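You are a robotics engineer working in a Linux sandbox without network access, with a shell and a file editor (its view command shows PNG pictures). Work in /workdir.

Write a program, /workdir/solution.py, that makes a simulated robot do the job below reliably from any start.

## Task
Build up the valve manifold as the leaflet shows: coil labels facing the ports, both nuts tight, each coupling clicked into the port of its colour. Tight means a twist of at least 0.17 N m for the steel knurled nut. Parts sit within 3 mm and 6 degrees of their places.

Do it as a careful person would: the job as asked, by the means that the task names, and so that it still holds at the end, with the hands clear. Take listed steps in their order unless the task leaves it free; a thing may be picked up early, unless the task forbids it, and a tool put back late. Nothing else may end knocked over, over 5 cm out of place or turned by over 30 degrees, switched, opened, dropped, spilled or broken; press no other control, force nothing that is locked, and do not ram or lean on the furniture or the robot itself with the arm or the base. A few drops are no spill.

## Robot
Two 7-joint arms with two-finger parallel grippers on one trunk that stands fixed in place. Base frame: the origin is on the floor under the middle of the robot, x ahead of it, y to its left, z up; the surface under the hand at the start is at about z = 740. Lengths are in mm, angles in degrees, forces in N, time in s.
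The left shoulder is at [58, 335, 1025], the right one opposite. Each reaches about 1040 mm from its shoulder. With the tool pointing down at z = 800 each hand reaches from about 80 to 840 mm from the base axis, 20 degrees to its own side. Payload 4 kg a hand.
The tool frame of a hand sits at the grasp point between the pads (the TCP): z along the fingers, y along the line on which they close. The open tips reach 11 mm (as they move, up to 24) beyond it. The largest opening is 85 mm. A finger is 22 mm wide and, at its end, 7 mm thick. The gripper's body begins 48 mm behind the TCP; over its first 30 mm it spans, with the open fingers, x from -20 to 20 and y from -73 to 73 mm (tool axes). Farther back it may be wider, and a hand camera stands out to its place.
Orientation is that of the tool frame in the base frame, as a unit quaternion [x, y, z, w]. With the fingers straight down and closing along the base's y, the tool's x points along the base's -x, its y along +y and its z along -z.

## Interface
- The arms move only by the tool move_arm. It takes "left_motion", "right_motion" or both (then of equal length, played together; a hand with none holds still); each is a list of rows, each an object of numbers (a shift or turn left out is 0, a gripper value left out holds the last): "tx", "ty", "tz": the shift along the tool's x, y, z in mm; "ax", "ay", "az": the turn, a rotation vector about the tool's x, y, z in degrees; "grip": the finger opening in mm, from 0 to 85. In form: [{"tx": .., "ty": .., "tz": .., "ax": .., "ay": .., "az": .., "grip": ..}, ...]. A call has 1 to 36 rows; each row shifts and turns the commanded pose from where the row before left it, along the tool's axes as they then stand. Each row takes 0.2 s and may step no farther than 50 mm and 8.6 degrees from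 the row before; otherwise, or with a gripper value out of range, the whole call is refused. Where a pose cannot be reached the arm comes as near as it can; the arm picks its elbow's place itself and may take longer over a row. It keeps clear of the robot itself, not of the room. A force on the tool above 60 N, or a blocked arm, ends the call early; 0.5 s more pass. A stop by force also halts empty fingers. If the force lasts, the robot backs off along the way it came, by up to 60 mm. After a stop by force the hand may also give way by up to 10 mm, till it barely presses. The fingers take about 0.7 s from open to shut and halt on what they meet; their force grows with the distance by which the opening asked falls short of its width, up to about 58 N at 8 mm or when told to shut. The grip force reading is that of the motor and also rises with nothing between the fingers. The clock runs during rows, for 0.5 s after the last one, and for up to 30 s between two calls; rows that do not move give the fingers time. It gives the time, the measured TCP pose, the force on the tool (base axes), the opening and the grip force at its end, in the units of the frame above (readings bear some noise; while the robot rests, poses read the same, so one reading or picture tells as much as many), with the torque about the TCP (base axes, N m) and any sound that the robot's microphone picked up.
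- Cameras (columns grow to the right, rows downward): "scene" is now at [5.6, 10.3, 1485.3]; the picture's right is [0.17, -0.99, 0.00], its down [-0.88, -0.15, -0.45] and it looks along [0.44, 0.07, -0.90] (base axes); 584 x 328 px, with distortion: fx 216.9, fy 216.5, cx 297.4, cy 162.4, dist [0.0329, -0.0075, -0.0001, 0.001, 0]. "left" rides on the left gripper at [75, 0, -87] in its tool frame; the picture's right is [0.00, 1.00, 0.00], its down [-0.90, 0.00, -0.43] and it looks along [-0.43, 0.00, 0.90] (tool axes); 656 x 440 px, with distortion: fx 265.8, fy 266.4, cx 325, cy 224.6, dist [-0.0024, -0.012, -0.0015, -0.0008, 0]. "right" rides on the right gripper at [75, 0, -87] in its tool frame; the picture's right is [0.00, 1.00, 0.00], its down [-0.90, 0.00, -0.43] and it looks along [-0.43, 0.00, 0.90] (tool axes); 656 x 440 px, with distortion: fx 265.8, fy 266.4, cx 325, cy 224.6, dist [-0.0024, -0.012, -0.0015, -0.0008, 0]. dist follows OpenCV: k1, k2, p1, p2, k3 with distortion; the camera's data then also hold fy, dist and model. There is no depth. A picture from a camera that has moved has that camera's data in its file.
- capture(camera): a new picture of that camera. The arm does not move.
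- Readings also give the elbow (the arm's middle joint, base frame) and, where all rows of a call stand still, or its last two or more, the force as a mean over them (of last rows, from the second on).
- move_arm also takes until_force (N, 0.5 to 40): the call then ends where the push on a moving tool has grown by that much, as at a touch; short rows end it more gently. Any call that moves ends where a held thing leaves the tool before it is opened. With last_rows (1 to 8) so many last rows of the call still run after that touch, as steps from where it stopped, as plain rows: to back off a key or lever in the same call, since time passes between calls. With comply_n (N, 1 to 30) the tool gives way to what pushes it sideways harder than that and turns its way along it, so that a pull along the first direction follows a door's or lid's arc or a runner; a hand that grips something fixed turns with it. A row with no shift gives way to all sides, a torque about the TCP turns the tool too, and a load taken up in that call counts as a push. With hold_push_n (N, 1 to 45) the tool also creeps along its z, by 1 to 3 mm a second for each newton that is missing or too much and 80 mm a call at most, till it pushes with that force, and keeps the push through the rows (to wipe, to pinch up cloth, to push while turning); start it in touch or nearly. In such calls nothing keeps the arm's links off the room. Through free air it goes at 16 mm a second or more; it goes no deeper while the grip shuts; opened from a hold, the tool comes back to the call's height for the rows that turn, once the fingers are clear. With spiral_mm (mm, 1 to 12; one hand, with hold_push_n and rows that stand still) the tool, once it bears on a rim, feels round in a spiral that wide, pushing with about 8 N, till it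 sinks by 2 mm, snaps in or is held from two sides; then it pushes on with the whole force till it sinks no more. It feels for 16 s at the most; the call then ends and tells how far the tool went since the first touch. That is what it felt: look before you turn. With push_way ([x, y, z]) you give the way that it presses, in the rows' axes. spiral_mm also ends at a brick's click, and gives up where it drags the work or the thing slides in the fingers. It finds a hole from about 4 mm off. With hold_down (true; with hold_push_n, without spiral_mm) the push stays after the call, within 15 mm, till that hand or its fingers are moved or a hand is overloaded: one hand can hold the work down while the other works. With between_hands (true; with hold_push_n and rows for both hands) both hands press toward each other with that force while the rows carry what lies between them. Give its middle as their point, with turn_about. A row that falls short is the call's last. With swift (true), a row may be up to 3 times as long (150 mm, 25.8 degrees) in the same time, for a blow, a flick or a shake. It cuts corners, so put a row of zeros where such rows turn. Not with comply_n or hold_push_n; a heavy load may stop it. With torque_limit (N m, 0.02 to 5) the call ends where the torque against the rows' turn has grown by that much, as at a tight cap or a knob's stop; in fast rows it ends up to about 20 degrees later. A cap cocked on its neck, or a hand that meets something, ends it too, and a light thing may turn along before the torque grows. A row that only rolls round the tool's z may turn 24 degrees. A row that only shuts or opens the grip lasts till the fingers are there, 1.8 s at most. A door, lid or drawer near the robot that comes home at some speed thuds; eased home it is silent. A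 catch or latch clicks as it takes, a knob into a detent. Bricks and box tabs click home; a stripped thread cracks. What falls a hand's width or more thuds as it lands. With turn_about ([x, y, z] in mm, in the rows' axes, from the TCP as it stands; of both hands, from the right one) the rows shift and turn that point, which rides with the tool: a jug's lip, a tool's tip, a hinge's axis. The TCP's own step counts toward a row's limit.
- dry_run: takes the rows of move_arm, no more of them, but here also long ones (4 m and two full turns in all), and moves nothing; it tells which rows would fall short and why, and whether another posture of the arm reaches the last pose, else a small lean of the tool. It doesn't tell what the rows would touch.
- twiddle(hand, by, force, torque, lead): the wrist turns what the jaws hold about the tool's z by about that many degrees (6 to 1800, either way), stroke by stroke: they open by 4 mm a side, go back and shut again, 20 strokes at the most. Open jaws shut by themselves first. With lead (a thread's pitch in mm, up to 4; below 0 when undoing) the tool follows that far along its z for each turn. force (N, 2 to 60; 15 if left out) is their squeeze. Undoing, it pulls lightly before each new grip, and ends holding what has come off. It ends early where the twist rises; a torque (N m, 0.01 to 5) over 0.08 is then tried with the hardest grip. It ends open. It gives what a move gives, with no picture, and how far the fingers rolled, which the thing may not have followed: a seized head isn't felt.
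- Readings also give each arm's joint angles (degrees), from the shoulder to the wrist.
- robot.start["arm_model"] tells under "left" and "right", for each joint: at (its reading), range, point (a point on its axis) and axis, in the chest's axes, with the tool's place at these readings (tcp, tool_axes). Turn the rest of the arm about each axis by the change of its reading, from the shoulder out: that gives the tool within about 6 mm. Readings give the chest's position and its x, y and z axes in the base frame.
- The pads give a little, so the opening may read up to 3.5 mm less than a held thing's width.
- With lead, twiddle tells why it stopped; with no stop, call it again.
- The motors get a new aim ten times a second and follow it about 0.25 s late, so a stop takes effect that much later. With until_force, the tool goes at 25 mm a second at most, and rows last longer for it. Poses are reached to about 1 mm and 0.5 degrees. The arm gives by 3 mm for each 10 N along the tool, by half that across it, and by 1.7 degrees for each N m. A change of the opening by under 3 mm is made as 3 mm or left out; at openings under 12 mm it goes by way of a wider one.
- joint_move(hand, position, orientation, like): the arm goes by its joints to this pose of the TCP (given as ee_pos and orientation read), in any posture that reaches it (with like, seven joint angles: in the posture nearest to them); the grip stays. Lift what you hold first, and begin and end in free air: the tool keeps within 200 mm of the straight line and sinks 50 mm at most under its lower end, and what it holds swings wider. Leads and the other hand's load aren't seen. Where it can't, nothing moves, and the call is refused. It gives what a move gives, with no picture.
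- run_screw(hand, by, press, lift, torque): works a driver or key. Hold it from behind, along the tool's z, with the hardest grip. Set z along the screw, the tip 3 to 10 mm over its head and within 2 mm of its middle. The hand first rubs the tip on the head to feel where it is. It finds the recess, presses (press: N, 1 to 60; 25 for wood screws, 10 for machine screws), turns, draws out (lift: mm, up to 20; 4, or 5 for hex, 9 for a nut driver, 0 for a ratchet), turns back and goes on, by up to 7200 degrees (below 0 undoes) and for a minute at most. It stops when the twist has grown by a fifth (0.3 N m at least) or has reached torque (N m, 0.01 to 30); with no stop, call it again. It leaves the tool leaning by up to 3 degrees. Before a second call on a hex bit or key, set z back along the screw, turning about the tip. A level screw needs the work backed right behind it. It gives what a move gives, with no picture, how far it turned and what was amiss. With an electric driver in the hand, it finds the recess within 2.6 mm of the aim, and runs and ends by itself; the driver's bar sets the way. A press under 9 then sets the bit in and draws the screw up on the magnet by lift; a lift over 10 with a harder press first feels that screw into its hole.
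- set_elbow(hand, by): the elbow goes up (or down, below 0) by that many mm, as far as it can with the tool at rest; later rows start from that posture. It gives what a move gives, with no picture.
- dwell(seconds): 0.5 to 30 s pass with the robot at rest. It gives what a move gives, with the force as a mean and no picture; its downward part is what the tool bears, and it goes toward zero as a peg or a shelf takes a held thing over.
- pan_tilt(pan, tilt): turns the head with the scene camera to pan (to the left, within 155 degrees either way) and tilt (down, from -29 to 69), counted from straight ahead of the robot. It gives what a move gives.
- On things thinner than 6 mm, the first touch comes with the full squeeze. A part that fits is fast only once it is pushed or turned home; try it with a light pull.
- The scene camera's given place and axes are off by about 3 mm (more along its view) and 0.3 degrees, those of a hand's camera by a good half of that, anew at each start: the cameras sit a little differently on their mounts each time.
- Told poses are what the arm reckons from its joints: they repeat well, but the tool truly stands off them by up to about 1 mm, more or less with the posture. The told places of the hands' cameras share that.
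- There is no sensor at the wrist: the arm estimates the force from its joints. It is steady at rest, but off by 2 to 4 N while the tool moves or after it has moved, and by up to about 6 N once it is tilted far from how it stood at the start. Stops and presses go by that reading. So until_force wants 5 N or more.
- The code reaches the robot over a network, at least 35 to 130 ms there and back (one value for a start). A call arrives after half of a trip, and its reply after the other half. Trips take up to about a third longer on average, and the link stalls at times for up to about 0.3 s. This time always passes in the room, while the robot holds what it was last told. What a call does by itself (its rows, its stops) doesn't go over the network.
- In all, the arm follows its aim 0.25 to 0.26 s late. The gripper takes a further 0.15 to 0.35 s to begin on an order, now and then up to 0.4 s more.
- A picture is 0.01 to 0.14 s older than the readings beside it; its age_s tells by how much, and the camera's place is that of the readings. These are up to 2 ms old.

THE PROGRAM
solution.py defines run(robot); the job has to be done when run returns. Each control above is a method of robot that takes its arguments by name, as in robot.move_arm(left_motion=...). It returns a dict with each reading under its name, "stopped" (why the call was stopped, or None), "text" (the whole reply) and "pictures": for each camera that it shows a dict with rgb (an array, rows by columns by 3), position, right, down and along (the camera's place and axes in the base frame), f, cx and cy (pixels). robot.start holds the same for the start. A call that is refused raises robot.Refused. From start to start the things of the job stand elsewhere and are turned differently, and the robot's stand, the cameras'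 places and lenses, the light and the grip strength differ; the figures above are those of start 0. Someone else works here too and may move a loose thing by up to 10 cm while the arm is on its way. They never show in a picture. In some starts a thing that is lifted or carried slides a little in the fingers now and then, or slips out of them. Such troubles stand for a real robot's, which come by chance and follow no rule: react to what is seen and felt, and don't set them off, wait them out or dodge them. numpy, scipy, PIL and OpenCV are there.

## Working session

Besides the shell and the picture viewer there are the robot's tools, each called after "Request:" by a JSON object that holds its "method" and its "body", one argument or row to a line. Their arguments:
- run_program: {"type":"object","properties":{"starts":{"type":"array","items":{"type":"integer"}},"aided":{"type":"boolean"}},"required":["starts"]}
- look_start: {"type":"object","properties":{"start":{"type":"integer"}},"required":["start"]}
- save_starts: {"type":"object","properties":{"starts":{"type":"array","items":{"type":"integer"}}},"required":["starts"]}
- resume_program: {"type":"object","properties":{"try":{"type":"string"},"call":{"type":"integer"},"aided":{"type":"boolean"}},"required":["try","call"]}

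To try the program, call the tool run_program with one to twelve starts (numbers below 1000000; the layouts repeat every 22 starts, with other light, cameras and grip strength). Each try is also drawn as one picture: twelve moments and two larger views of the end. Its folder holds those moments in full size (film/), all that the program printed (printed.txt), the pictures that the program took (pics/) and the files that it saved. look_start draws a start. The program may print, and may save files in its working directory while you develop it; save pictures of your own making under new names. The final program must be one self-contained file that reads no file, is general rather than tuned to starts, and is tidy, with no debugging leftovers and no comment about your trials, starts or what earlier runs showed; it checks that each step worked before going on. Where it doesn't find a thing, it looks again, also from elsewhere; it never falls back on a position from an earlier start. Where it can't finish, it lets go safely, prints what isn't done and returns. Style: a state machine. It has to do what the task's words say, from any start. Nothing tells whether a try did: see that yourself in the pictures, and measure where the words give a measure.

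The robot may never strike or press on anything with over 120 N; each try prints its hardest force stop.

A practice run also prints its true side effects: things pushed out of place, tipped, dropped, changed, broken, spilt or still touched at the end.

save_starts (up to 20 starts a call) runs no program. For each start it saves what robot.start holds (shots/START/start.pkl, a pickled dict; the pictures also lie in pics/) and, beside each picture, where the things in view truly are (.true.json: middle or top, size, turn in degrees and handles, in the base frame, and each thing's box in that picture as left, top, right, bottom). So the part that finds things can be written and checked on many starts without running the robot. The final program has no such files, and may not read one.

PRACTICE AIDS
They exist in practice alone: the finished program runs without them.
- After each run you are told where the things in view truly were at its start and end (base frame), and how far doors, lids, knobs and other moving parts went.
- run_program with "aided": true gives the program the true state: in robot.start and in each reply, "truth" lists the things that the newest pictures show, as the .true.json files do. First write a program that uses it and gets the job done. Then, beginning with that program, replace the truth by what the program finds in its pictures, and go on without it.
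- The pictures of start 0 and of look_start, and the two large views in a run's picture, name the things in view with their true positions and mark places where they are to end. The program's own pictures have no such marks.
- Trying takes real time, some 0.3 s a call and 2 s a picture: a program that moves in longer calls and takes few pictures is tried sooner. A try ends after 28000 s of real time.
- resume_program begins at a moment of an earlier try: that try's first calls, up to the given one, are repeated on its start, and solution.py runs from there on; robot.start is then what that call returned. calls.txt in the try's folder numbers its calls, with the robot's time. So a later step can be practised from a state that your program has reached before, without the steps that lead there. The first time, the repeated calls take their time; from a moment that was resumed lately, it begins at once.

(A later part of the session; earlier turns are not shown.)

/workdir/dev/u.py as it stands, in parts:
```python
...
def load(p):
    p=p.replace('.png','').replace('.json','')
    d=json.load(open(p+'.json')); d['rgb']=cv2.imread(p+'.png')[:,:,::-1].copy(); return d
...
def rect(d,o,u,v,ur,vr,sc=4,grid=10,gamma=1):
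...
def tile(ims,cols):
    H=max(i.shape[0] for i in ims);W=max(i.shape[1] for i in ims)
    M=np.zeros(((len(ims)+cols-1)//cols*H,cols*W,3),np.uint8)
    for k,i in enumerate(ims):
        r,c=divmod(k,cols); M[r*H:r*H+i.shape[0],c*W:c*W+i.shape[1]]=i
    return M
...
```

View /workdir/view/a.png

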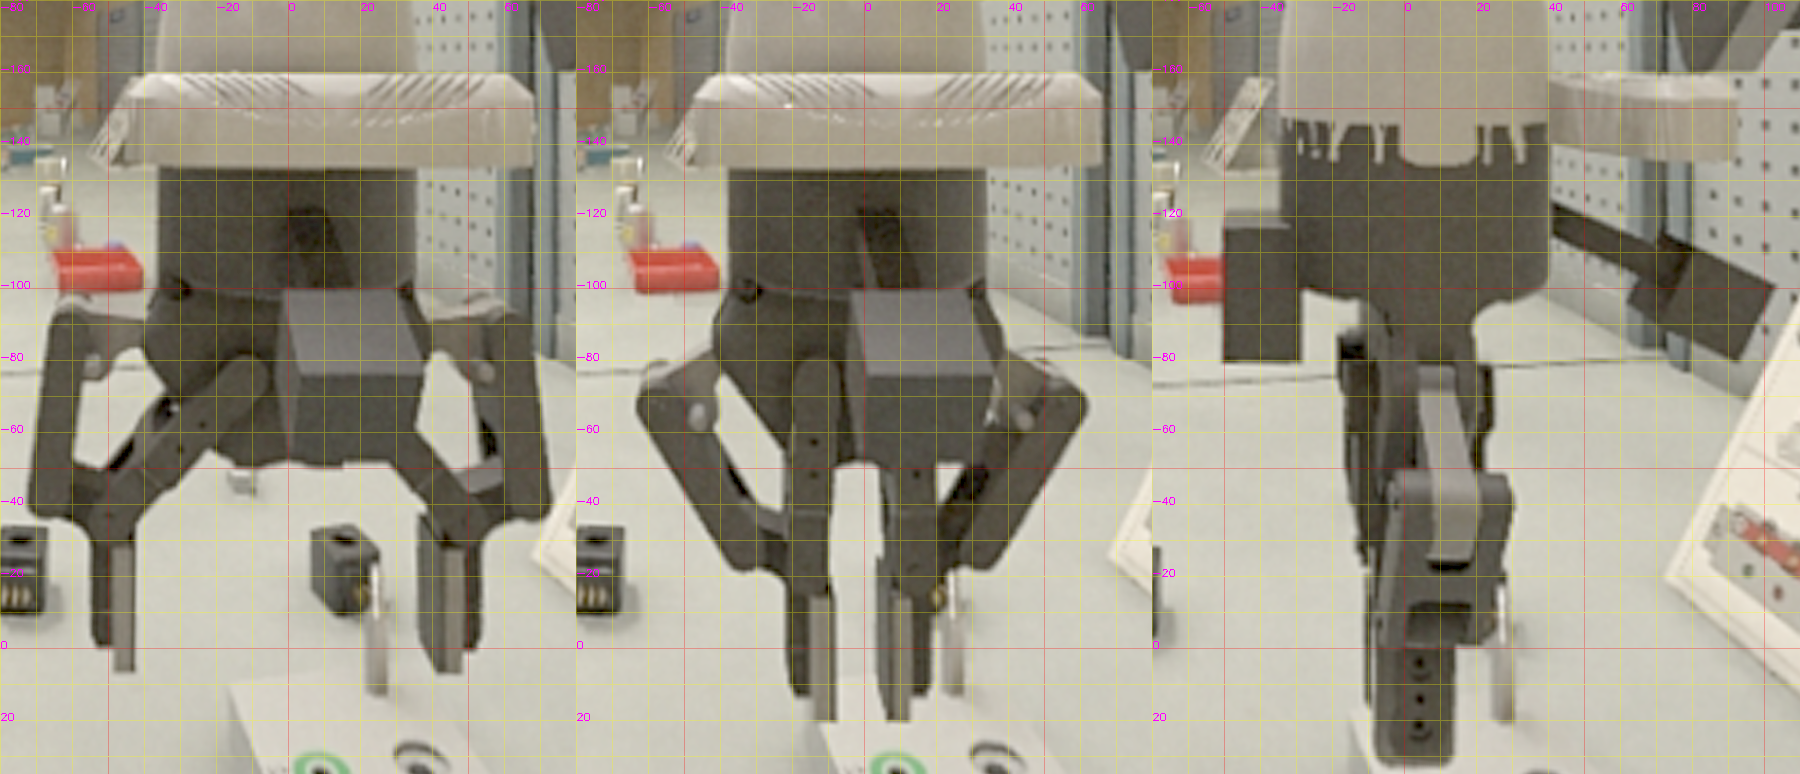

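View /workdir/view/b.png

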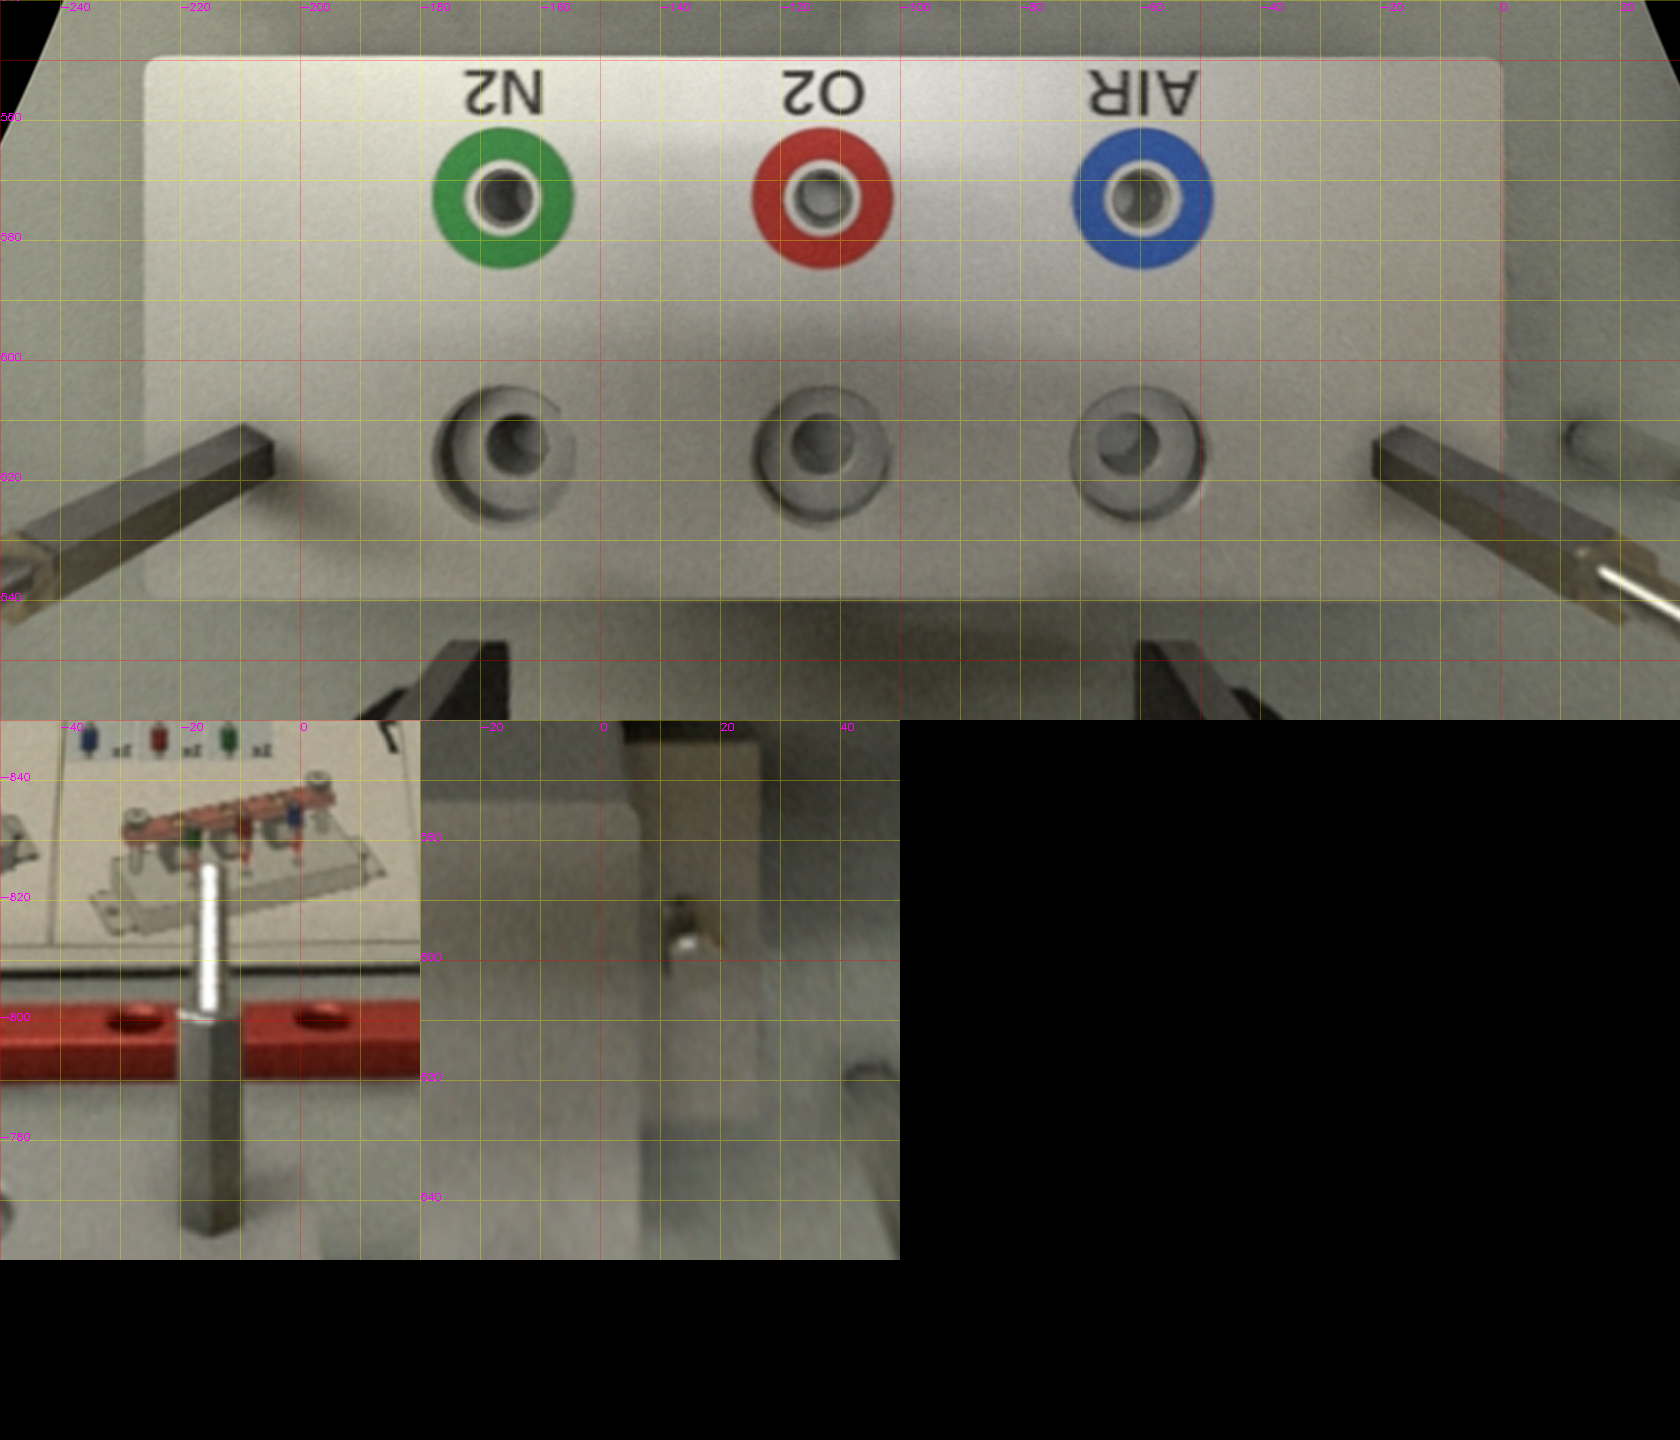

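```bash
cd /workdir; mkdir -p src; cat > src/10_geometry.py <<'E'
# ---------------------------------------------------------------- geometry
# Poses are 4 x 4 matrices; lengths are in mm, angles in degrees.

X, Y, Z = np.eye(3)


def shift(x=0.0, y=0.0, z=0.0):
    pose = np.eye(4)
    pose[:3, 3] = x, y, z
    return pose


def turn(rotvec):
    pose = np.eye(4)
    pose[:3, :3] = cv2.Rodrigues(np.radians(np.asarray(rotvec, float)))[0]
    return pose


def twist(step):
    """The pose of a shift (first three numbers) and a rotation vector (last three)."""
    return shift(*step[:3]) @ turn(step[3:])


def rotvec(pose):
    return Rotation.from_matrix(pose[:3, :3]).as_rotvec(degrees=True)


def inverse(pose):
    back = np.eye(4)
    back[:3, :3] = pose[:3, :3].T
    back[:3, 3] = -pose[:3, 3] @ pose[:3, :3]
    return back


def apply(pose, points):
    return np.asarray(points) @ pose[:3, :3].T + pose[:3, 3]


def unit(vectors):
    return vectors / (norm(vectors, axis=-1, keepdims=True) + 1e-12)


def angle(a, b):
    return np.degrees(np.arccos(np.clip(unit(a) @ unit(b), -1, 1)))


def heading(vector):
    return np.degrees(np.arctan2(vector[1], vector[0]))


def wrap(degrees):
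    return (degrees + 180) % 360 - 180


def gap(a, b):
    """The distance and the angle between two poses."""
    return norm(a[:3, 3] - b[:3, 3]), norm(rotvec(inverse(a) @ b))


def grid(*axes):
    return np.stack(np.meshgrid(*axes, indexing="ij"), -1).reshape(-1, len(axes)).astype(float)


def between(a, b, spacing):
    """Evenly spread points strictly between a and b."""
    count = max(1, int(round(norm(np.subtract(b, a)) / spacing)))
    return np.add(a, np.outer((np.arange(count) + 0.5) / count, np.subtract(b, a)))


class Shape:
    """A rigid thing: convex pieces for collision and occlusion, and the lines that a camera sees of it."""

    def __init__(self, spacing=2.0):
        self.spacing = spacing
        self.corners = []                     # per piece
        self.planes = np.zeros((0, 4))        # outward, piece after piece
        self.first_plane = []
        self.skin = np.zeros((0, 3))          # points along the edges of the pieces
        self.lines = np.zeros((0, 4, 3))      # point, tangent and the normals of the two faces that meet there
        self.barrels = np.zeros((0, 4))       # point on an axis along z, radius
        self.paint = {}                       # colour: points and normals of the surface that has it

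    def prism(self, low, high):
        """Adds the convex piece between two polygons with matching corners."""
        low, high = np.asarray(low, float), np.asarray(high, float)
        self.corners.append(np.vstack([low, high]))
        self.first_plane.append(len(self.planes))
        self.planes = np.vstack([self.planes, np.unique(ConvexHull(self.corners[-1]).equations.round(5), axis=0)])
        sides = [*zip(low, high), *zip(low, np.roll(low, 1, 0)), *zip(high, np.roll(high, 1, 0))]
        self.skin = np.vstack([self.skin, low, high] + [between(a, b, 2 * self.spacing) for a, b in sides
                                                        if norm(a - b) > 2 * self.spacing])
        self.middle = (self.skin.min(0) + self.skin.max(0)) / 2
        self.reach = norm(self.skin - self.middle, axis=1).max()
        return self

    def block(self, xs, ys, zs):
        ring = [(xs[0], ys[0]), (xs[1], ys[0]), (xs[1], ys[1]), (xs[0], ys[1])]
        return self.prism(*[[(x, y, z) for x, y in ring] for z in zs])

    def outline(self, radius, at, half):
        """Points and outward normals round a rectangle with rounded corners; half is its straight part."""
        count = 4 * max(2, int(round(np.pi * radius / 2 / self.spacing)))
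        turns = (np.arange(count) + 0.5) * 2 * np.pi / count
        normals = np.stack([np.cos(turns), np.sin(turns), 0 * turns], 1)
        points = radius * normals + np.sign(normals) * (*half, 0)
        for out, along in ((X, Y), (-X, Y), (Y, X), (-Y, X)):
            length = along[:2] @ half
            if length:
                side = between(-length * along, length * along, self.spacing) + out * (abs(out[:2] @ half) + radius)
                points, normals = np.vstack([points, side]), np.vstack([normals, np.tile(out, (len(side), 1))])
        return points + (*at, 0), normals

    def add_lines(self, points, tangents, one_face, other_face):
        self.lines = np.vstack([self.lines, np.stack(np.broadcast_arrays(points, tangents, one_face, other_face), 1)])

    def circle(self, radius, z, at=(0, 0), facing=1):
        """Adds a hole's rim or a printed ring on a face that looks up (1) or down (-1)."""
        points, normals = self.outline(radius, at, (0, 0))
        self.add_lines(points + z * Z, np.cross(Z, normals), facing * Z, facing * Z)
        return self

    def post(self, radius, zs, at=(0, 0), half=(0, 0), bevel=0.0, rims=(-1, 1)):
        """Adds a cylinder along z or, with half, a box with rounded upright edges."""
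        turns = (np.arange(12) + 0.5) * np.pi / 6
        ways = np.stack([np.cos(turns), np.sin(turns), 0 * turns], 1)
        ring = radius * ways + np.sign(ways) * (*half, 0) + (*at, 0)
        self.prism(ring + zs[0] * Z, ring + zs[1] * Z)
        points, normals = self.outline(radius - bevel, at, half)
        for facing in rims:
            self.add_lines(points + (zs[facing > 0] - facing * bevel) * Z, np.cross(Z, normals), facing * Z, normals)
        for axis in np.unique(grid([-1, 1], [-1, 1]) * half + at, axis=0):
            along = between((*axis, zs[0] + 2 * bevel), (*axis, zs[1] - 2 * bevel), self.spacing)
            self.barrels = np.vstack([self.barrels, np.c_[along, np.full(len(along), radius)]])
        return self

    def distance(self, points):
        """How far the points lie outside the shape (a little less near its corners)."""
        heights = points @ self.planes[:, :3].T + self.planes[:, 3]
        return np.maximum.reduceat(heights, self.first_plane, axis=1).min(1)

    def hides(self, points, eye, grow):
        """Which points the shape, grown by so many mm, hides from the eye."""
        start = self.planes[:, :3] @ eye + self.planes[:, 3] - grow
        rate = (points - eye) @ self.planes[:, :3].T + 1e-9
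        hit = -start / rate
        enter = np.maximum.reduceat(np.where(rate < 0, hit, 0), self.first_plane, axis=1)
        leave = np.minimum.reduceat(np.where(rate > 0, hit, 1), self.first_plane, axis=1)
        return (enter < leave).any(1)

    def contour(self, eye):
        """The points and tangents of the lines seen from the eye."""
        points, tangents, one_face, other_face = self.lines.transpose(1, 0, 2)
        front = np.maximum(((eye - points) * one_face).sum(1), ((eye - points) * other_face).sum(1)) > 0
        axis, radius = self.barrels[:, :3], self.barrels[:, 3:]
        toward = (eye - axis) * (1, 1, 0)
        near = radius / (norm(toward, axis=1, keepdims=True) + 1e-9)
        side = np.cross(Z, unit(toward)) * radius * np.sqrt(np.maximum(0, 1 - near ** 2))
        middle, outside = axis + unit(toward) * radius * near, near[:, 0] < 1
        points = np.vstack([points[front], (middle + side)[outside], (middle - side)[outside]])
        tangents = np.vstack([tangents[front], np.tile(Z, (2 * outside.sum(), 1))])
        shown = ~self.hides(points, eye, -0.5)
        return points[shown], tangents[shown]


class Body:
    """A shape at a pose."""

    def __init__(self, shape, pose):
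        self.shape, self.pose = shape, pose

    @property
    def middle(self):
        return apply(self.pose, self.shape.middle)

    def distance(self, points):
        return self.shape.distance(apply(inverse(self.pose), points))

    def hides(self, points, eye, grow=1.0):
        rays, off = unit(points - eye), self.middle - eye
        close = off @ off - (rays @ off) ** 2 < (self.shape.reach + grow) ** 2
        if close.any():
            back = inverse(self.pose)
            close[close] = self.shape.hides(apply(back, points[close]), apply(back, eye), grow)
        return close

    def clearance(self, others, enough=15.0):
        """The distance to the nearest of the other bodies, up to enough."""
        least = enough
        for other in others:
            if norm(other.middle - self.middle) < self.shape.reach + other.shape.reach + least:
                for a, b in ((self, other), (other, self)):
                    points = apply(inverse(b.pose) @ a.pose, a.shape.skin)
                    points = points[(np.abs(points - b.shape.middle) < b.shape.extent + least).all(1)]
                    if len(points):
                        least = min(least, b.shape.distance(points).min())
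        return least


E
sed -i 's/        self.reach = norm(self.skin - self.middle, axis=1).max()/        self.extent = self.skin.max(0) - self.middle\n&/' src/10_geometry.py
cat > src/00_head.py <<'E'
"""Builds up the valve manifold: plungers, core tubes, coils, clamp bar, nuts, couplings."""
from dataclasses import dataclass
from functools import lru_cache
from itertools import permutations, product

import cv2
import numpy as np
from numpy.linalg import norm
from scipy.spatial import ConvexHull
from scipy.spatial.transform import Rotation

E
cat > /tmp/ring.py <<'E'
import sys; sys.path.insert(0,'dev')
from u import *
import pickle
# fingertip rays across starts
for s in range(12):
    st=pickle.load(open(f'shots/{s}/start.pkl','rb')); o=[]
    for h in ('left','right'):
        d=st['pictures'][h]; R=Rot.from_quat(st[h+'_orientation']).as_matrix(); p=np.array(st[h+'_ee_pos'])
        m=R.T@(d['position']-p)
        n=dict(d); n.update(position=[75,0,-87],right=[0,1,0],down=[-.9036,0,-.4285],along=[-.4285,0,.9036])
        im=rect(n,[11,0,0],[0,1,0],[0,0,1],(-60,60),(-10,20),10,0).astype(float).mean(2)
        r=[]
        for y in (-45.5,45.5):
            c=int((y+60)*10); pr=np.gradient(cv2.GaussianBlur(im[:,c-10:c+10].mean(1),(0,0),3).ravel()); r.append(np.argmax(pr[120:])/10+2)
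        pr=np.abs(np.gradient(cv2.GaussianBlur(im[130:160].mean(0),(0,0),3).ravel()))
        r+= [np.argmax(pr[80:135])/10-52,np.argmax(pr[1065:1120])/10+46.5]
        o.append(f"{h} told {m.round(1)} f {d['f']} {d['rgb'].shape[:2]} tips {np.round(r,1)}")
    print(s,*o)
E
python3 /tmp/ring.py
```

```text
0 left told [ 73.9   0.2 -87.5] f 265.8 (440, 656) tips [  8.3   8.6 -47.8  47.5] right told [ 75.4   0.4 -87.3] f 265.8 (440, 656) tips [  8.8   8.8 -51.5  46.5]
1 left told [ 75.6   0.9 -87.3] f 265.8 (440, 656) tips [  5.    4.8 -50.4  46.5] right told [ 75.   -0.3 -87.4] f 265.8 (440, 656) tips [  8.2   8.2 -50.1  48.2]
2 left told [ 74.4  -0.6 -87.6] f 265.8 (440, 656) tips [  9.    8.9 -49.8  48.7] right told [ 75.1   0.2 -87.4] f 265.8 (440, 656) tips [  7.6   7.8 -49.4  49.4]
3 left told [ 75.5   0.9 -87.3] f 265.8 (440, 656) tips [  6.3   5.9 -49.3  46.5] right told [ 75.1   0.1 -87.1] f 265.8 (440, 656) tips [  7.5   7.4 -48.9  49. ]
4 left told [ 75.7   0.6 -87.2] f 265.8 (440, 656) tips [  9.9   9.7 -51.5  49.4] right told [ 75.    0.  -87.4] f 265.8 (440, 656) tips [  7.2   7.4 -48.6  50.6]
5 left told [ 75.2   0.9 -87.4] f 265.8 (440, 656) tips [ 10.5  10.5 -50.   50.8] right told [ 75.1  -0.2 -87.4] f 265.8 (440, 656) tips [ 11.2  11.3 -46.6  49.1]
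6 left told [ 75.3  -0.7 -87.8] f 265.8 (440, 656) tips [ 14.    6.6 -46.6  49.3] right told [ 74.6   0.3 -87.2] f 265.8 (440, 656) tips [  9.3   9.6 -50.3  47.3]
7 left told [ 75.2  -0.7 -87.4] f 265.8 (440, 656) tips [  7.3   7.5 -50.1  46.5] right told [ 75.1   0.1 -87.5] f 265.8 (440, 656) tips [  8.    8.1 -49.2  49.3]
8 left told [ 74.8   1.  -87.3] f 265.8 (440, 656) tips [  8.2   8.2 -50.1  49.4] right told [ 75.4  -0.6 -87.3] f 265.8 (440, 656) tips [  8.9   8.9 -50.   48.5]
9 left told [ 76.1  -0.2 -87.1] f 265.8 (440, 656) tips [  8.2   8.2 -50.   50.5] right told [ 74.9  -0.1 -87.3] f 265.8 (440, 656) tips [  8.9   8.3 -48.6  51.5]
10 left told [ 76.    0.6 -87.3] f 265.8 (440, 656) tips [  5.9   6.7 -51.   50.4] right told [ 74.9  -0.4 -87. ] f 265.8 (440, 656) tips [ 11.   11.3 -52.   47.6]
11 left told [ 75.5   1.  -87.5] f 265.8 (440, 656) tips [  8.5   9.2 -46.6  46.5] right told [ 74.7  -0.2 -87.5] f 265.8 (440, 656) tips [  7.2   6.7 -49.9  48.5]
```

```bash
cd /workdir; python3 - <<'E'
import sys,re; sys.path.insert(0,'dev')
from u import *
lines=open('runs/005_start0/printed.txt').read().split('\n')
pics=sorted(glob.glob('runs/005_start0/pics/*_right.png'))[1:]
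k=0
for i,l in enumerate(lines):
    if l.startswith('  snap') and k<len(pics):
        m=re.search(r'pos=(\[.*?\]) q=(\[.*?\])',lines[i-1]); p=np.array(eval(m[1])); R=Rot.from_quat(eval(m[2])).as_matrix()
        d=load(pics[k]); k+=1
        C=np.array([d['right'],d['down'],d['along']]).T
        print(p,(R.T@(d['position']-p)).round(2),Rot.from_matrix(R.T@C@np.array([[0,1,0],[-.9036,0,-.4285],[-.4285,0,.9036]])).as_rotvec(degrees=True).round(2),d['age_s'])
E
```

```text
[ 619.5 -109.5  875.2] [ 75.4   0.2 -87.2] [ 0.05 -0.02  0.02] 0.025
[ 614.2 -124.5  875. ] [ 75.52  -0.55 -87.46] [ 0.1  -0.01 -0.07] 0.05
[ 600.  -129.6  875.3] [ 75.3   -0.55 -87.5 ] [ 0.01 -0.13  0.01] 0.022
[ 586.  -124.3  874.8] [ 74.99  -0.49 -87.47] [-0.02 -0.28  0.02] 0.037
[ 580.2 -109.9  874.3] [ 7.485e+01  2.000e-02 -8.730e+01] [-0.04 -0.3   0.  ] 0.042
[585.9 -95.8 875.1] [ 74.43   0.22 -87.39] [-0.16 -0.16 -0.01] 0.037
[600.2 -90.4 874.7] [ 75.     0.48 -87.5 ] [-0.15 -0.07  0.02] 0.052
[ 600.2 -109.   949.7] [ 74.43  -0.1  -87.35] [-0.09 -0.17 -0.04] 0.037
[ 599.7 -110.9  949.3] [ 7.515e+01 -4.000e-02 -8.739e+01] [ 0.19 -0.13  0.11] 0.045
[ 599.8 -109.8  951.4] [ 75.4    0.27 -87.  ] [ 0.05 -0.05 -0.05] 0.029
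[575.2 -58.1 800.1] [ 75.7    0.43 -87.4 ] [ 0.01 -0.01  0.05] 0.037
[ 575.9 -109.7  800.1] [ 75.65   0.17 -87.2 ] [ 0.05  0.01 -0.02] 0.024
[ 575.5 -162.2  799.8] [ 7.557e+01  5.000e-02 -8.735e+01] [ 0.02 -0.02 -0.01] 0.044
[ 640.4 -109.6  805.1] [ 75.65   0.1  -87.3 ] [ 0.04 -0.02 -0.04] 0.035
[570.4 -15.2 840.2] [ 75.44   0.34 -87.4 ] [ 0.13 -0.1  -0.02] 0.041
[ 570.2 -204.8  840. ] [ 75.65   0.29 -87.57] [ 0.1   0.04 -0.07] 0.021
[ 399.8 -199.7  950.3] [ 75.42   0.45 -87.25] [ 0.05 -0.04  0.04] 0.025
[ 399.8 -199.7  950.3] [ 75.42   0.45 -87.25] [ 0.05 -0.04  0.04] 0.029
[ 399.8 -199.7  950.3] [ 75.42   0.45 -87.25] [ 0.05 -0.04  0.04] 0.022
[ 399.8 -199.7  950.3] [ 75.42   0.45 -87.25] [ 0.05 -0.04  0.04] 0.039
[ 399.8 -199.7  950.3] [ 75.42   0.45 -87.25] [ 0.05 -0.04  0.04] 0.043
[ 399.8 -199.7  950.3] [ 75.42   0.45 -87.25] [ 0.05 -0.04  0.04] 0.038
```

```bash
cd /workdir; cat > src/20_gripper.py <<'E'
# ---------------------------------------------------------------- the gripper

DOWN = turn(180 * Y)                                                  # fingers straight down
MOUNT = shift(75, 0, -87.3) @ turn(-25.37 * Y) @ turn(90 * Z)         # a hand's camera, as drawn
PAD_HALF_WIDTH = 11.0
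OPEN = 85.0


def tip_reach(opening):
    """How far the finger tips stand beyond the TCP; their links swing them forward as they shut."""
    return 8.0 + np.sqrt(57.5 ** 2 - (opening / 2 - 5.5) ** 2) - 44.0


@lru_cache(maxsize=None)
def gripper_shape(opening):
    tip, inner = tip_reach(opening), opening / 2
    shape = Shape(spacing=2.5)
    for side in (-1, 1):
        for width, profile in (
                (PAD_HALF_WIDTH, [(inner, tip), (inner + 7, tip), (inner + 7, tip - 37), (inner, tip - 37)]),
                (10, [(inner + 7, tip - 6), (inner + 11.5, tip - 6), (inner + 14, tip - 37), (inner + 7, tip - 37)]),
                (20, [(inner, tip - 36), (inner + 14, tip - 35), (inner + 31, tip - 42), (67, tip - 85), (67, -96),
                      (4, -96)])):
            shape.prism(*[[(x, side * y, z) for y, z in profile] for x in (-width, width)])
    shape.spacing = 5.0
    shape.block((-20, 20), (-30, 30), (-96, -48)).post(41, (-310, -92), rims=())
    shape.block((-54, -30), (-19, 19), (-120, -77)).block((58, 104), (-16, 16), (-125, -77))
    return shape.block((38, 93), (-50, 50), (-160, -130))


@lru_cache(maxsize=None)
def finger_shape(opening):
    """The part of the gripper that its own camera sees."""
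    shape = Shape(spacing=5.0)
    for corners in gripper_shape(opening).corners[:7]:
        shape.prism(*np.split(corners, 2))
    return shape


E
cat > src/40_vision.py <<'E'
# ---------------------------------------------------------------- pictures and model fitting

class View:
    """A picture of a hand's camera, with the pose of the hand that took it."""

    def __init__(self, picture, camera, tool, opening):
        self.camera, self.tool, self.rgb = camera, tool, np.ascontiguousarray(picture["rgb"], np.uint8)
        self.focal = np.array([picture["f"], picture.get("fy", picture["f"])])
        self.centre = np.array([picture["cx"], picture["cy"]])
        self.lens = np.asarray(picture.get("dist", np.zeros(5)), float)
        self.size = np.array(self.rgb.shape[1::-1])
        self.fingers = Body(finger_shape(round(opening)), tool)

    @property
    def pose(self):
        return self.tool @ self.camera.mount

    @property
    def eye(self):
        return self.pose[:3, 3]

    def project(self, points, pose=None):
        local = apply(inverse(self.pose if pose is None else pose), points)
        depth = np.maximum(local[..., 2], 1e-3)
        x, y = np.clip(local[..., 0] / depth, -1.7, 1.7), np.clip(local[..., 1] / depth, -1.3, 1.3)
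        k1, k2, p1, p2, k3 = self.lens
        r2 = x * x + y * y
        bend = 1 + r2 * (k1 + r2 * (k2 + r2 * k3))
        return np.stack([x * bend + 2 * p1 * x * y + p2 * (r2 + 2 * x * x),
                         y * bend + 2 * p2 * x * y + p1 * (r2 + 2 * y * y)], -1) * self.focal + self.centre

    def within(self, pixels, border=3):
        return ((pixels > border) & (pixels < self.size - 1 - border)).all(-1)

    def unhidden(self, points, others, grow=1.0):
        """Which points are in the picture, and behind neither the fingers nor the other bodies."""
        seen = self.within(self.project(points))
        eye = self.eye
        for body in (self.fingers, *others):
            if seen.any():
                seen[seen] = ~body.hides(points[seen], eye, grow)
        return seen

    def contour(self, body, others=()):
        """The body's visible lines: points in its own frame, their pixels and the normals there."""
        local, tangents = body.shape.contour(apply(inverse(body.pose), self.eye))
        seen = self.unhidden(apply(body.pose, local), others)
        local, tangents = local[seen], tangents[seen]
        pixels = self.project(apply(body.pose, local))
        along = unit(self.project(apply(body.pose, local + 0.2 * tangents)) - pixels)
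        return local, pixels, along[:, ::-1] * (1, -1)

    def edge_profiles(self, pixels, normals, reach):
        """The strength of edges across each normal, at offsets of up to reach pixels."""
        offsets = np.arange(-reach - 0.5, reach + 0.6, 0.5)
        spots = (pixels[:, None, None] + normals[:, None, None] * offsets[:, None]
                 + (normals[:, ::-1] * (1, -1))[:, None, None] * np.array([-1.5, 0, 1.5])[:, None, None])
        spots = spots.reshape(len(pixels), -1, 2).astype(np.float32)
        values = cv2.remap(self.smooth, spots, None, cv2.INTER_LINEAR, borderMode=cv2.BORDER_REPLICATE)
        values = values.reshape(len(pixels), 3, len(offsets), 3).mean(1)
        return offsets[1:-1], norm(values[:, 2:] - values[:, :-2], axis=2) / np.sqrt(3)

    @cached_property
    def smooth(self):
        return cv2.GaussianBlur(self.rgb.astype(np.float32), (0, 0), 0.8)

    def nearest_edges(self, pixels, normals, reach):
        """For each contour point, the offset of the edge that goes best with it, and a weight."""
        offsets, strength = self.edge_profiles(pixels, normals, reach)
        before, here, after = strength[:, :-2], strength[:, 1:-1], strength[:, 2:]
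        merit = (here >= before) * (here > after) * np.sqrt(here) * np.exp(-(offsets[1:-1] / reach) ** 2)
        pick = np.arange(len(pixels)), merit.argmax(1)
        bend = np.minimum(before[pick] - 2 * here[pick] + after[pick], -1e-6)
        found = offsets[1:-1][pick[1]] + np.clip(0.25 * (before[pick] - after[pick]) / bend, -0.25, 0.25)
        return found, (merit[pick] > 0) * here[pick] ** 2 / (here[pick] ** 2 + 3.0 ** 2)


E
sed -i 's/import lru_cache/import cached_property, lru_cache/' src/00_head.py
cat > dev/core.py <<'E'
import glob,os,sys,re,json
sys.path.insert(0,'/workdir/dev')
for _f in sorted(glob.glob('/workdir/src/*.py')): exec(compile(open(_f).read(),_f,'exec'))
import u
class Cam:
    def __init__(s): s.mount=MOUNT.copy()
def old_views(run):
    lines=open(f'{run}/printed.txt').read().split('\n')
    pics=[p for p in sorted(glob.glob(f'{run}/pics/*.png')) if not os.path.basename(p).startswith('000')]
    cams={'left':Cam(),'right':Cam()}; out={}; k=0
    for i,l in enumerate(lines):
        if l.startswith('  snap'):
            m=re.search(r' (left|right) pos=(\[.*?\]) q=(\[.*?\]).* open=([-0-9.]*)',lines[i-1]); T=shift(*eval(m[2])); T[:3,:3]=Rotation.from_quat(eval(m[3])).as_matrix()
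            v=View(u.load(pics[k]),cams[m[1]],T,float(m[4])); v.d=u.load(pics[k]); out[os.path.basename(pics[k])[:-4]]=v; k+=1
    return out,cams
def draw(v,bodies,sc=3,crop=True,others=(),pad=14,gamma=1):
    px=[v.contour(b,others)[1] for b in bodies]; px=np.vstack(px) if px else np.zeros((0,2))
    lo=np.zeros(2,int);hi=v.size
    if crop and len(px): lo=np.maximum(0,px.min(0)-pad).astype(int); hi=np.minimum(v.size,px.max(0)+pad).astype(int)
    if sc>20: sc=sc/max(hi-lo)
    im=cv2.resize(v.rgb[lo[1]:hi[1],lo[0]:hi[0],::-1],None,fx=sc,fy=sc,interpolation=cv2.INTER_CUBIC)
    im=(255*(im/255.)**gamma).astype(np.uint8)
    for p in px: cv2.circle(im,tuple(np.round(((p-lo+.5)*sc-.5)*16).astype(int).tolist()),14 if sc>1.5 else 6,(255,0,255),-1,cv2.LINE_AA,4)
    return im
def dimfit(model,x0,views,sig,reaches=(6,4,3,2,2),verbose=True):
    """model(x)->(list of bodies, list of camera poses). Correspondences by re-projection of nearest contour point."""
    from scipy.spatial import cKDTree
    x=np.array(x0,float); sig=np.array(sig,float); x0=x.copy()
    def pts(b,v,pose):
        eye=apply(inverse(b.pose),pose[:3,3]); s=b.shape
        axis,r=s.barrels[:,:3],s.barrels[:,3:]; tw=(eye-axis)*(1,1,0); near=r/norm(tw,axis=1,keepdims=True); side=np.cross(Z,unit(tw))*r*np.sqrt(np.maximum(0,1-near**2)); mid=axis+unit(tw)*r*near
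        return np.vstack([s.lines[:,0],mid+side,mid-side])
    for reach in reaches:
        B,P=model(x); obs=[]
        for k,v in enumerate(views):
            v.camera=Cam(); v.camera.mount=inverse(v.tool)@P[k]
            for j,b in enumerate(B):
                loc,px,n=v.contour(b,[o for o in B if o is not b])
                if len(px)<3: continue
                d,w=v.nearest_edges(px,n,reach); obs.append((k,j,cKDTree(pts(b,v,P[k])).query(loc)[1],px,n,d,w,loc))
        def f(x):
            B,P=model(x); o=[]
            for k,j,i,px,n,d,w,loc in obs:
                q=pts(B[j],views[k],P[k]); i=cKDTree(q).query(loc)[1]
                o.append(((views[k].project(apply(B[j].pose,q[i]),P[k])-px)*n).sum(1))
            return np.concatenate(o)
        d=np.concatenate([o[5] for o in obs]);w=np.concatenate([o[6] for o in obs])
        J=np.stack([f(x+1e-3*e)/1e-3 for e in np.eye(len(x))],1); J[np.abs(J)>50]=0; s=np.zeros(len(x))
        for it in range(8):
            r=d-J@s; ww=w/(1+(r/max(.4,reach/2/(1+it)))**2)**2
            H=J.T@(J*ww[:,None])+np.diag(1/sig**2); s=np.linalg.solve(H,J.T@(ww*d)-(x-x0)/sig**2)
        x+=s
        if verbose: print(reach,len(d),'mad',np.median(np.abs(r[w>.5])).round(3))
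    B,P=model(x)
    for k,v in enumerate(views): v.camera.mount=inverse(v.tool)@P[k]
    return x,np.sqrt(np.diag(np.linalg.inv(H)))
np.set_printoptions(precision=2,suppress=True,linewidth=170)
E
cat > /tmp/m.py <<'E'
from core import *
V,c=old_views('runs/005_start0'); names=[n for n in V if int(n[:3])<=92]; views=[V[n] for n in names]
dims=dict(pitch=55,port=-44.2,ro=12.1,ri=6.6,rp=5.1,rs=12,rh=5.4,zh=-5,stud=100,hx=46.7,cx=-22,hy=116.7,ztop=62,zhex=37,rstud=3)
@lru_cache(None)
def shape(*v):
    D=type('D',(),dict(zip(dims,v)))
    s=Shape(2.5).post(3,(-25,0),(D.cx,0),(D.hx-3,D.hy-3),rims=(1,))
    for y in (-D.pitch,0,D.pitch):
        s.circle(D.ro,0,(D.port,y)).circle(D.ri,0,(D.port,y)).circle(D.rp,0,(D.port,y)).circle(D.rs,0,(0,y))
    for y in (-D.stud,D.stud): s.post(5.4,(0,D.zhex),(0,y)).post(D.rstud,(D.zhex,D.ztop),(0,y),rims=(1,),bevel=.3)
    return s
nd=len(dims)
def told(v):
    T=shift(*v.d['position']); T[:3,:3]=np.array([v.d['right'],v.d['down'],v.d['along']]).T; return T
for mode in 'BAF':
    def model(x):
        B=[Body(shape(*x[12:12+nd]),shift(615.5,-112,765.5)@twist(x[:6]))]
        if mode=='B': return B,[told(v)@twist(x[6:12]) for v in views]
        if mode=='A': return B,[v.tool@MOUNT@twist(x[6:12]) for v in views]
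        return B,[shift(*x[12+nd+6*k:][:3])@v.tool@turn(x[12+nd+6*k:][3:6])@MOUNT@twist(x[6:12]) for k,v in enumerate(views)]
    x0=[0]*12+list(dims.values()); sig=[5]*3+[1]*3+[5]*3+[2]*3+[2]*nd
    if mode=='F': x0=list(x)+[0]*6*len(views); sig+=[.3,.3,.3,.05,.05,.05]*len(views)
    x,e=dimfit(model,x0,views,sig,(8,6,4,3,2) if mode!='F' else (2,2))
    print(mode,x[:6]+[615.5,-112,765.5,0,0,0],x[6:12],dict(zip(dims,x[12:12+nd].round(2).tolist())))
print(x[12+nd:].reshape(-1,6)); print((MOUNT@twist(x[6:12]))[:3,3])
B,_=model(x)
cv2.imwrite('view/a.png',u.tile([draw(V[n],B,2.4) for n in ('080_right','086_right')],1))
E
PYTHONPATH=dev python3 /tmp/m.py
```

```text
Traceback (most recent call last):
  File "/tmp/m.py", line 1, in <module>
    from core import *
  File "/workdir/dev/core.py", line 3, in <module>
    for _f in sorted(glob.glob('/workdir/src/*.py')): exec(compile(open(_f).read(),_f,'exec'))
                                                      ~~~~^^^^^^^^^^^^^^^^^^^^^^^^^^^^^^^^^^^^
  File "/workdir/src/00_head.py", line 6, in <module>
    import cv2
ModuleNotFoundError: No module named 'cv2'
```

View /workdir/view/a.png

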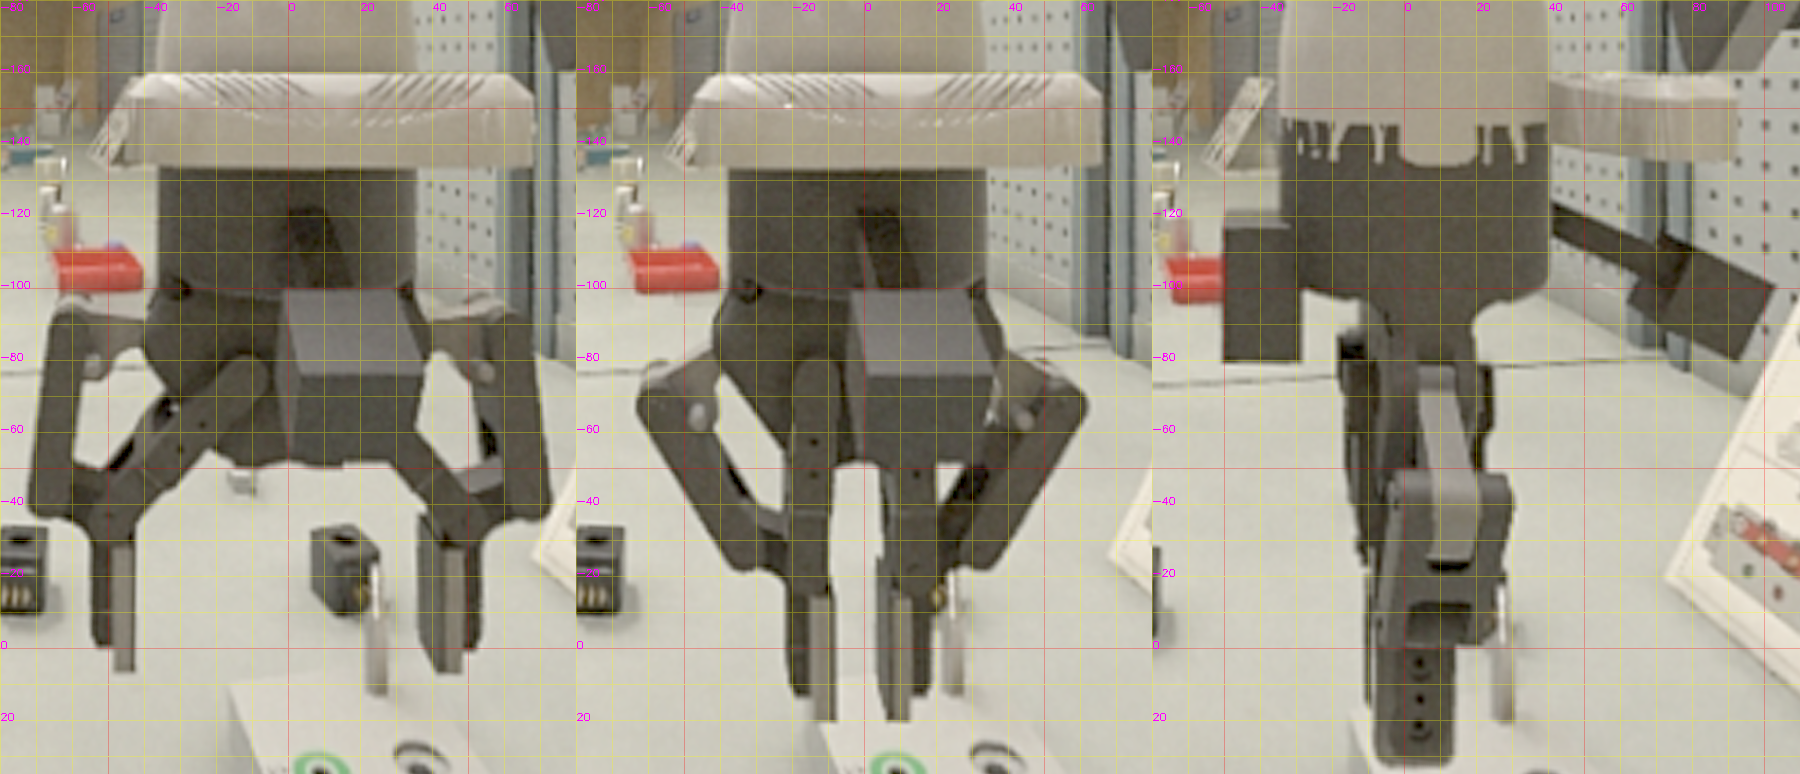

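```bash
cd /workdir; cp /tmp/m.py dev/t_m.py; time python3 dev/t_m.py
```

```text
8 9969 mad 0.708
6 9595 mad 0.323
4 9797 mad 0.29
3 9786 mad 0.278
2 9781 mad 0.264
B [ 616.3  -110.13  764.02   -0.      0.27   -0.  ] [ 2.88 -2.78  3.01 -0.14  0.01 -0.04] {'pitch': 54.09, 'port': -44.13, 'ro': 11.86, 'ri': 6.64, 'rp': 4.34, 'rs': 12.46, 'rh': 5.4, 'zh': -5.0, 'stud': 98.32, 'hx': 46.13, 'cx': -22.01, 'hy': 115.06, 'ztop': 59.62, 'zhex': 34.55, 'rstud': 2.95}
8 9965 mad 0.817
6 9604 mad 0.309
4 9804 mad 0.278
3 9804 mad 0.268
2 9800 mad 0.257
A [ 617.1  -110.17  763.12    0.05    0.11   -0.1 ] [ 3.19 -3.25  4.18 -0.26 -0.05  0.05] {'pitch': 54.02, 'port': -44.01, 'ro': 11.82, 'ri': 6.63, 'rp': 4.36, 'rs': 12.39, 'rh': 5.4, 'zh': -5.0, 'stud': 98.1, 'hx': 46.05, 'cx': -21.95, 'hy': 114.93, 'ztop': 60.49, 'zhex': 34.49, 'rstud': 3.0}
2 9801 mad 0.18
2 9797 mad 0.174
F [ 617.13 -110.19  763.9     0.01    0.11   -0.12] [ 3.19 -2.73  3.38 -0.2  -0.06  0.06] {'pitch': 54.04, 'port': -44.06, 'ro': 11.85, 'ri': 6.62, 'rp': 4.28, 'rs': 12.37, 'rh': 5.4, 'zh': -5.0, 'stud': 98.09, 'hx': 46.1, 'cx': -21.98, 'hy': 115.02, 'ztop': 60.19, 'zhex': 34.53, 'rstud': 3.04}
[[ 0.04 -0.25  0.07  0.01 -0.01  0.02]
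 [-0.01  0.19  0.01 -0.    0.01 -0.04]
 [ 0.11 -0.03 -0.02 -0.01  0.01  0.  ]
 [ 0.02 -0.1   0.01 -0.01 -0.    0.  ]
 [-0.12  0.1   0.1   0.01 -0.01  0.01]
 [-0.1   0.1   0.02 -0.   -0.01 -0.  ]
 [-0.02 -0.06  0.07 -0.01  0.01 -0.01]
 [ 0.11 -0.07 -0.13 -0.    0.01 -0.01]
 [-0.1   0.08  0.03  0.01  0.01  0.02]
 [ 0.31  0.07  0.02 -0.01 -0.03 -0.01]
 [-0.02  0.01 -0.09 -0.01  0.    0.03]
 [-0.1   0.01 -0.05  0.01  0.   -0.  ]
 [-0.07  0.06 -0.07  0.    0.   -0.  ]
 [-0.06 -0.22  0.11  0.02  0.   -0.04]
 [ 0.    0.02 -0.09 -0.    0.    0.01]
 [ 0.01  0.1  -0.   -0.01 -0.    0.  ]]
[ 76.02   3.19 -83.08]
real	0m7.413s
user	0m8.535s
sys	0m0.315s
```

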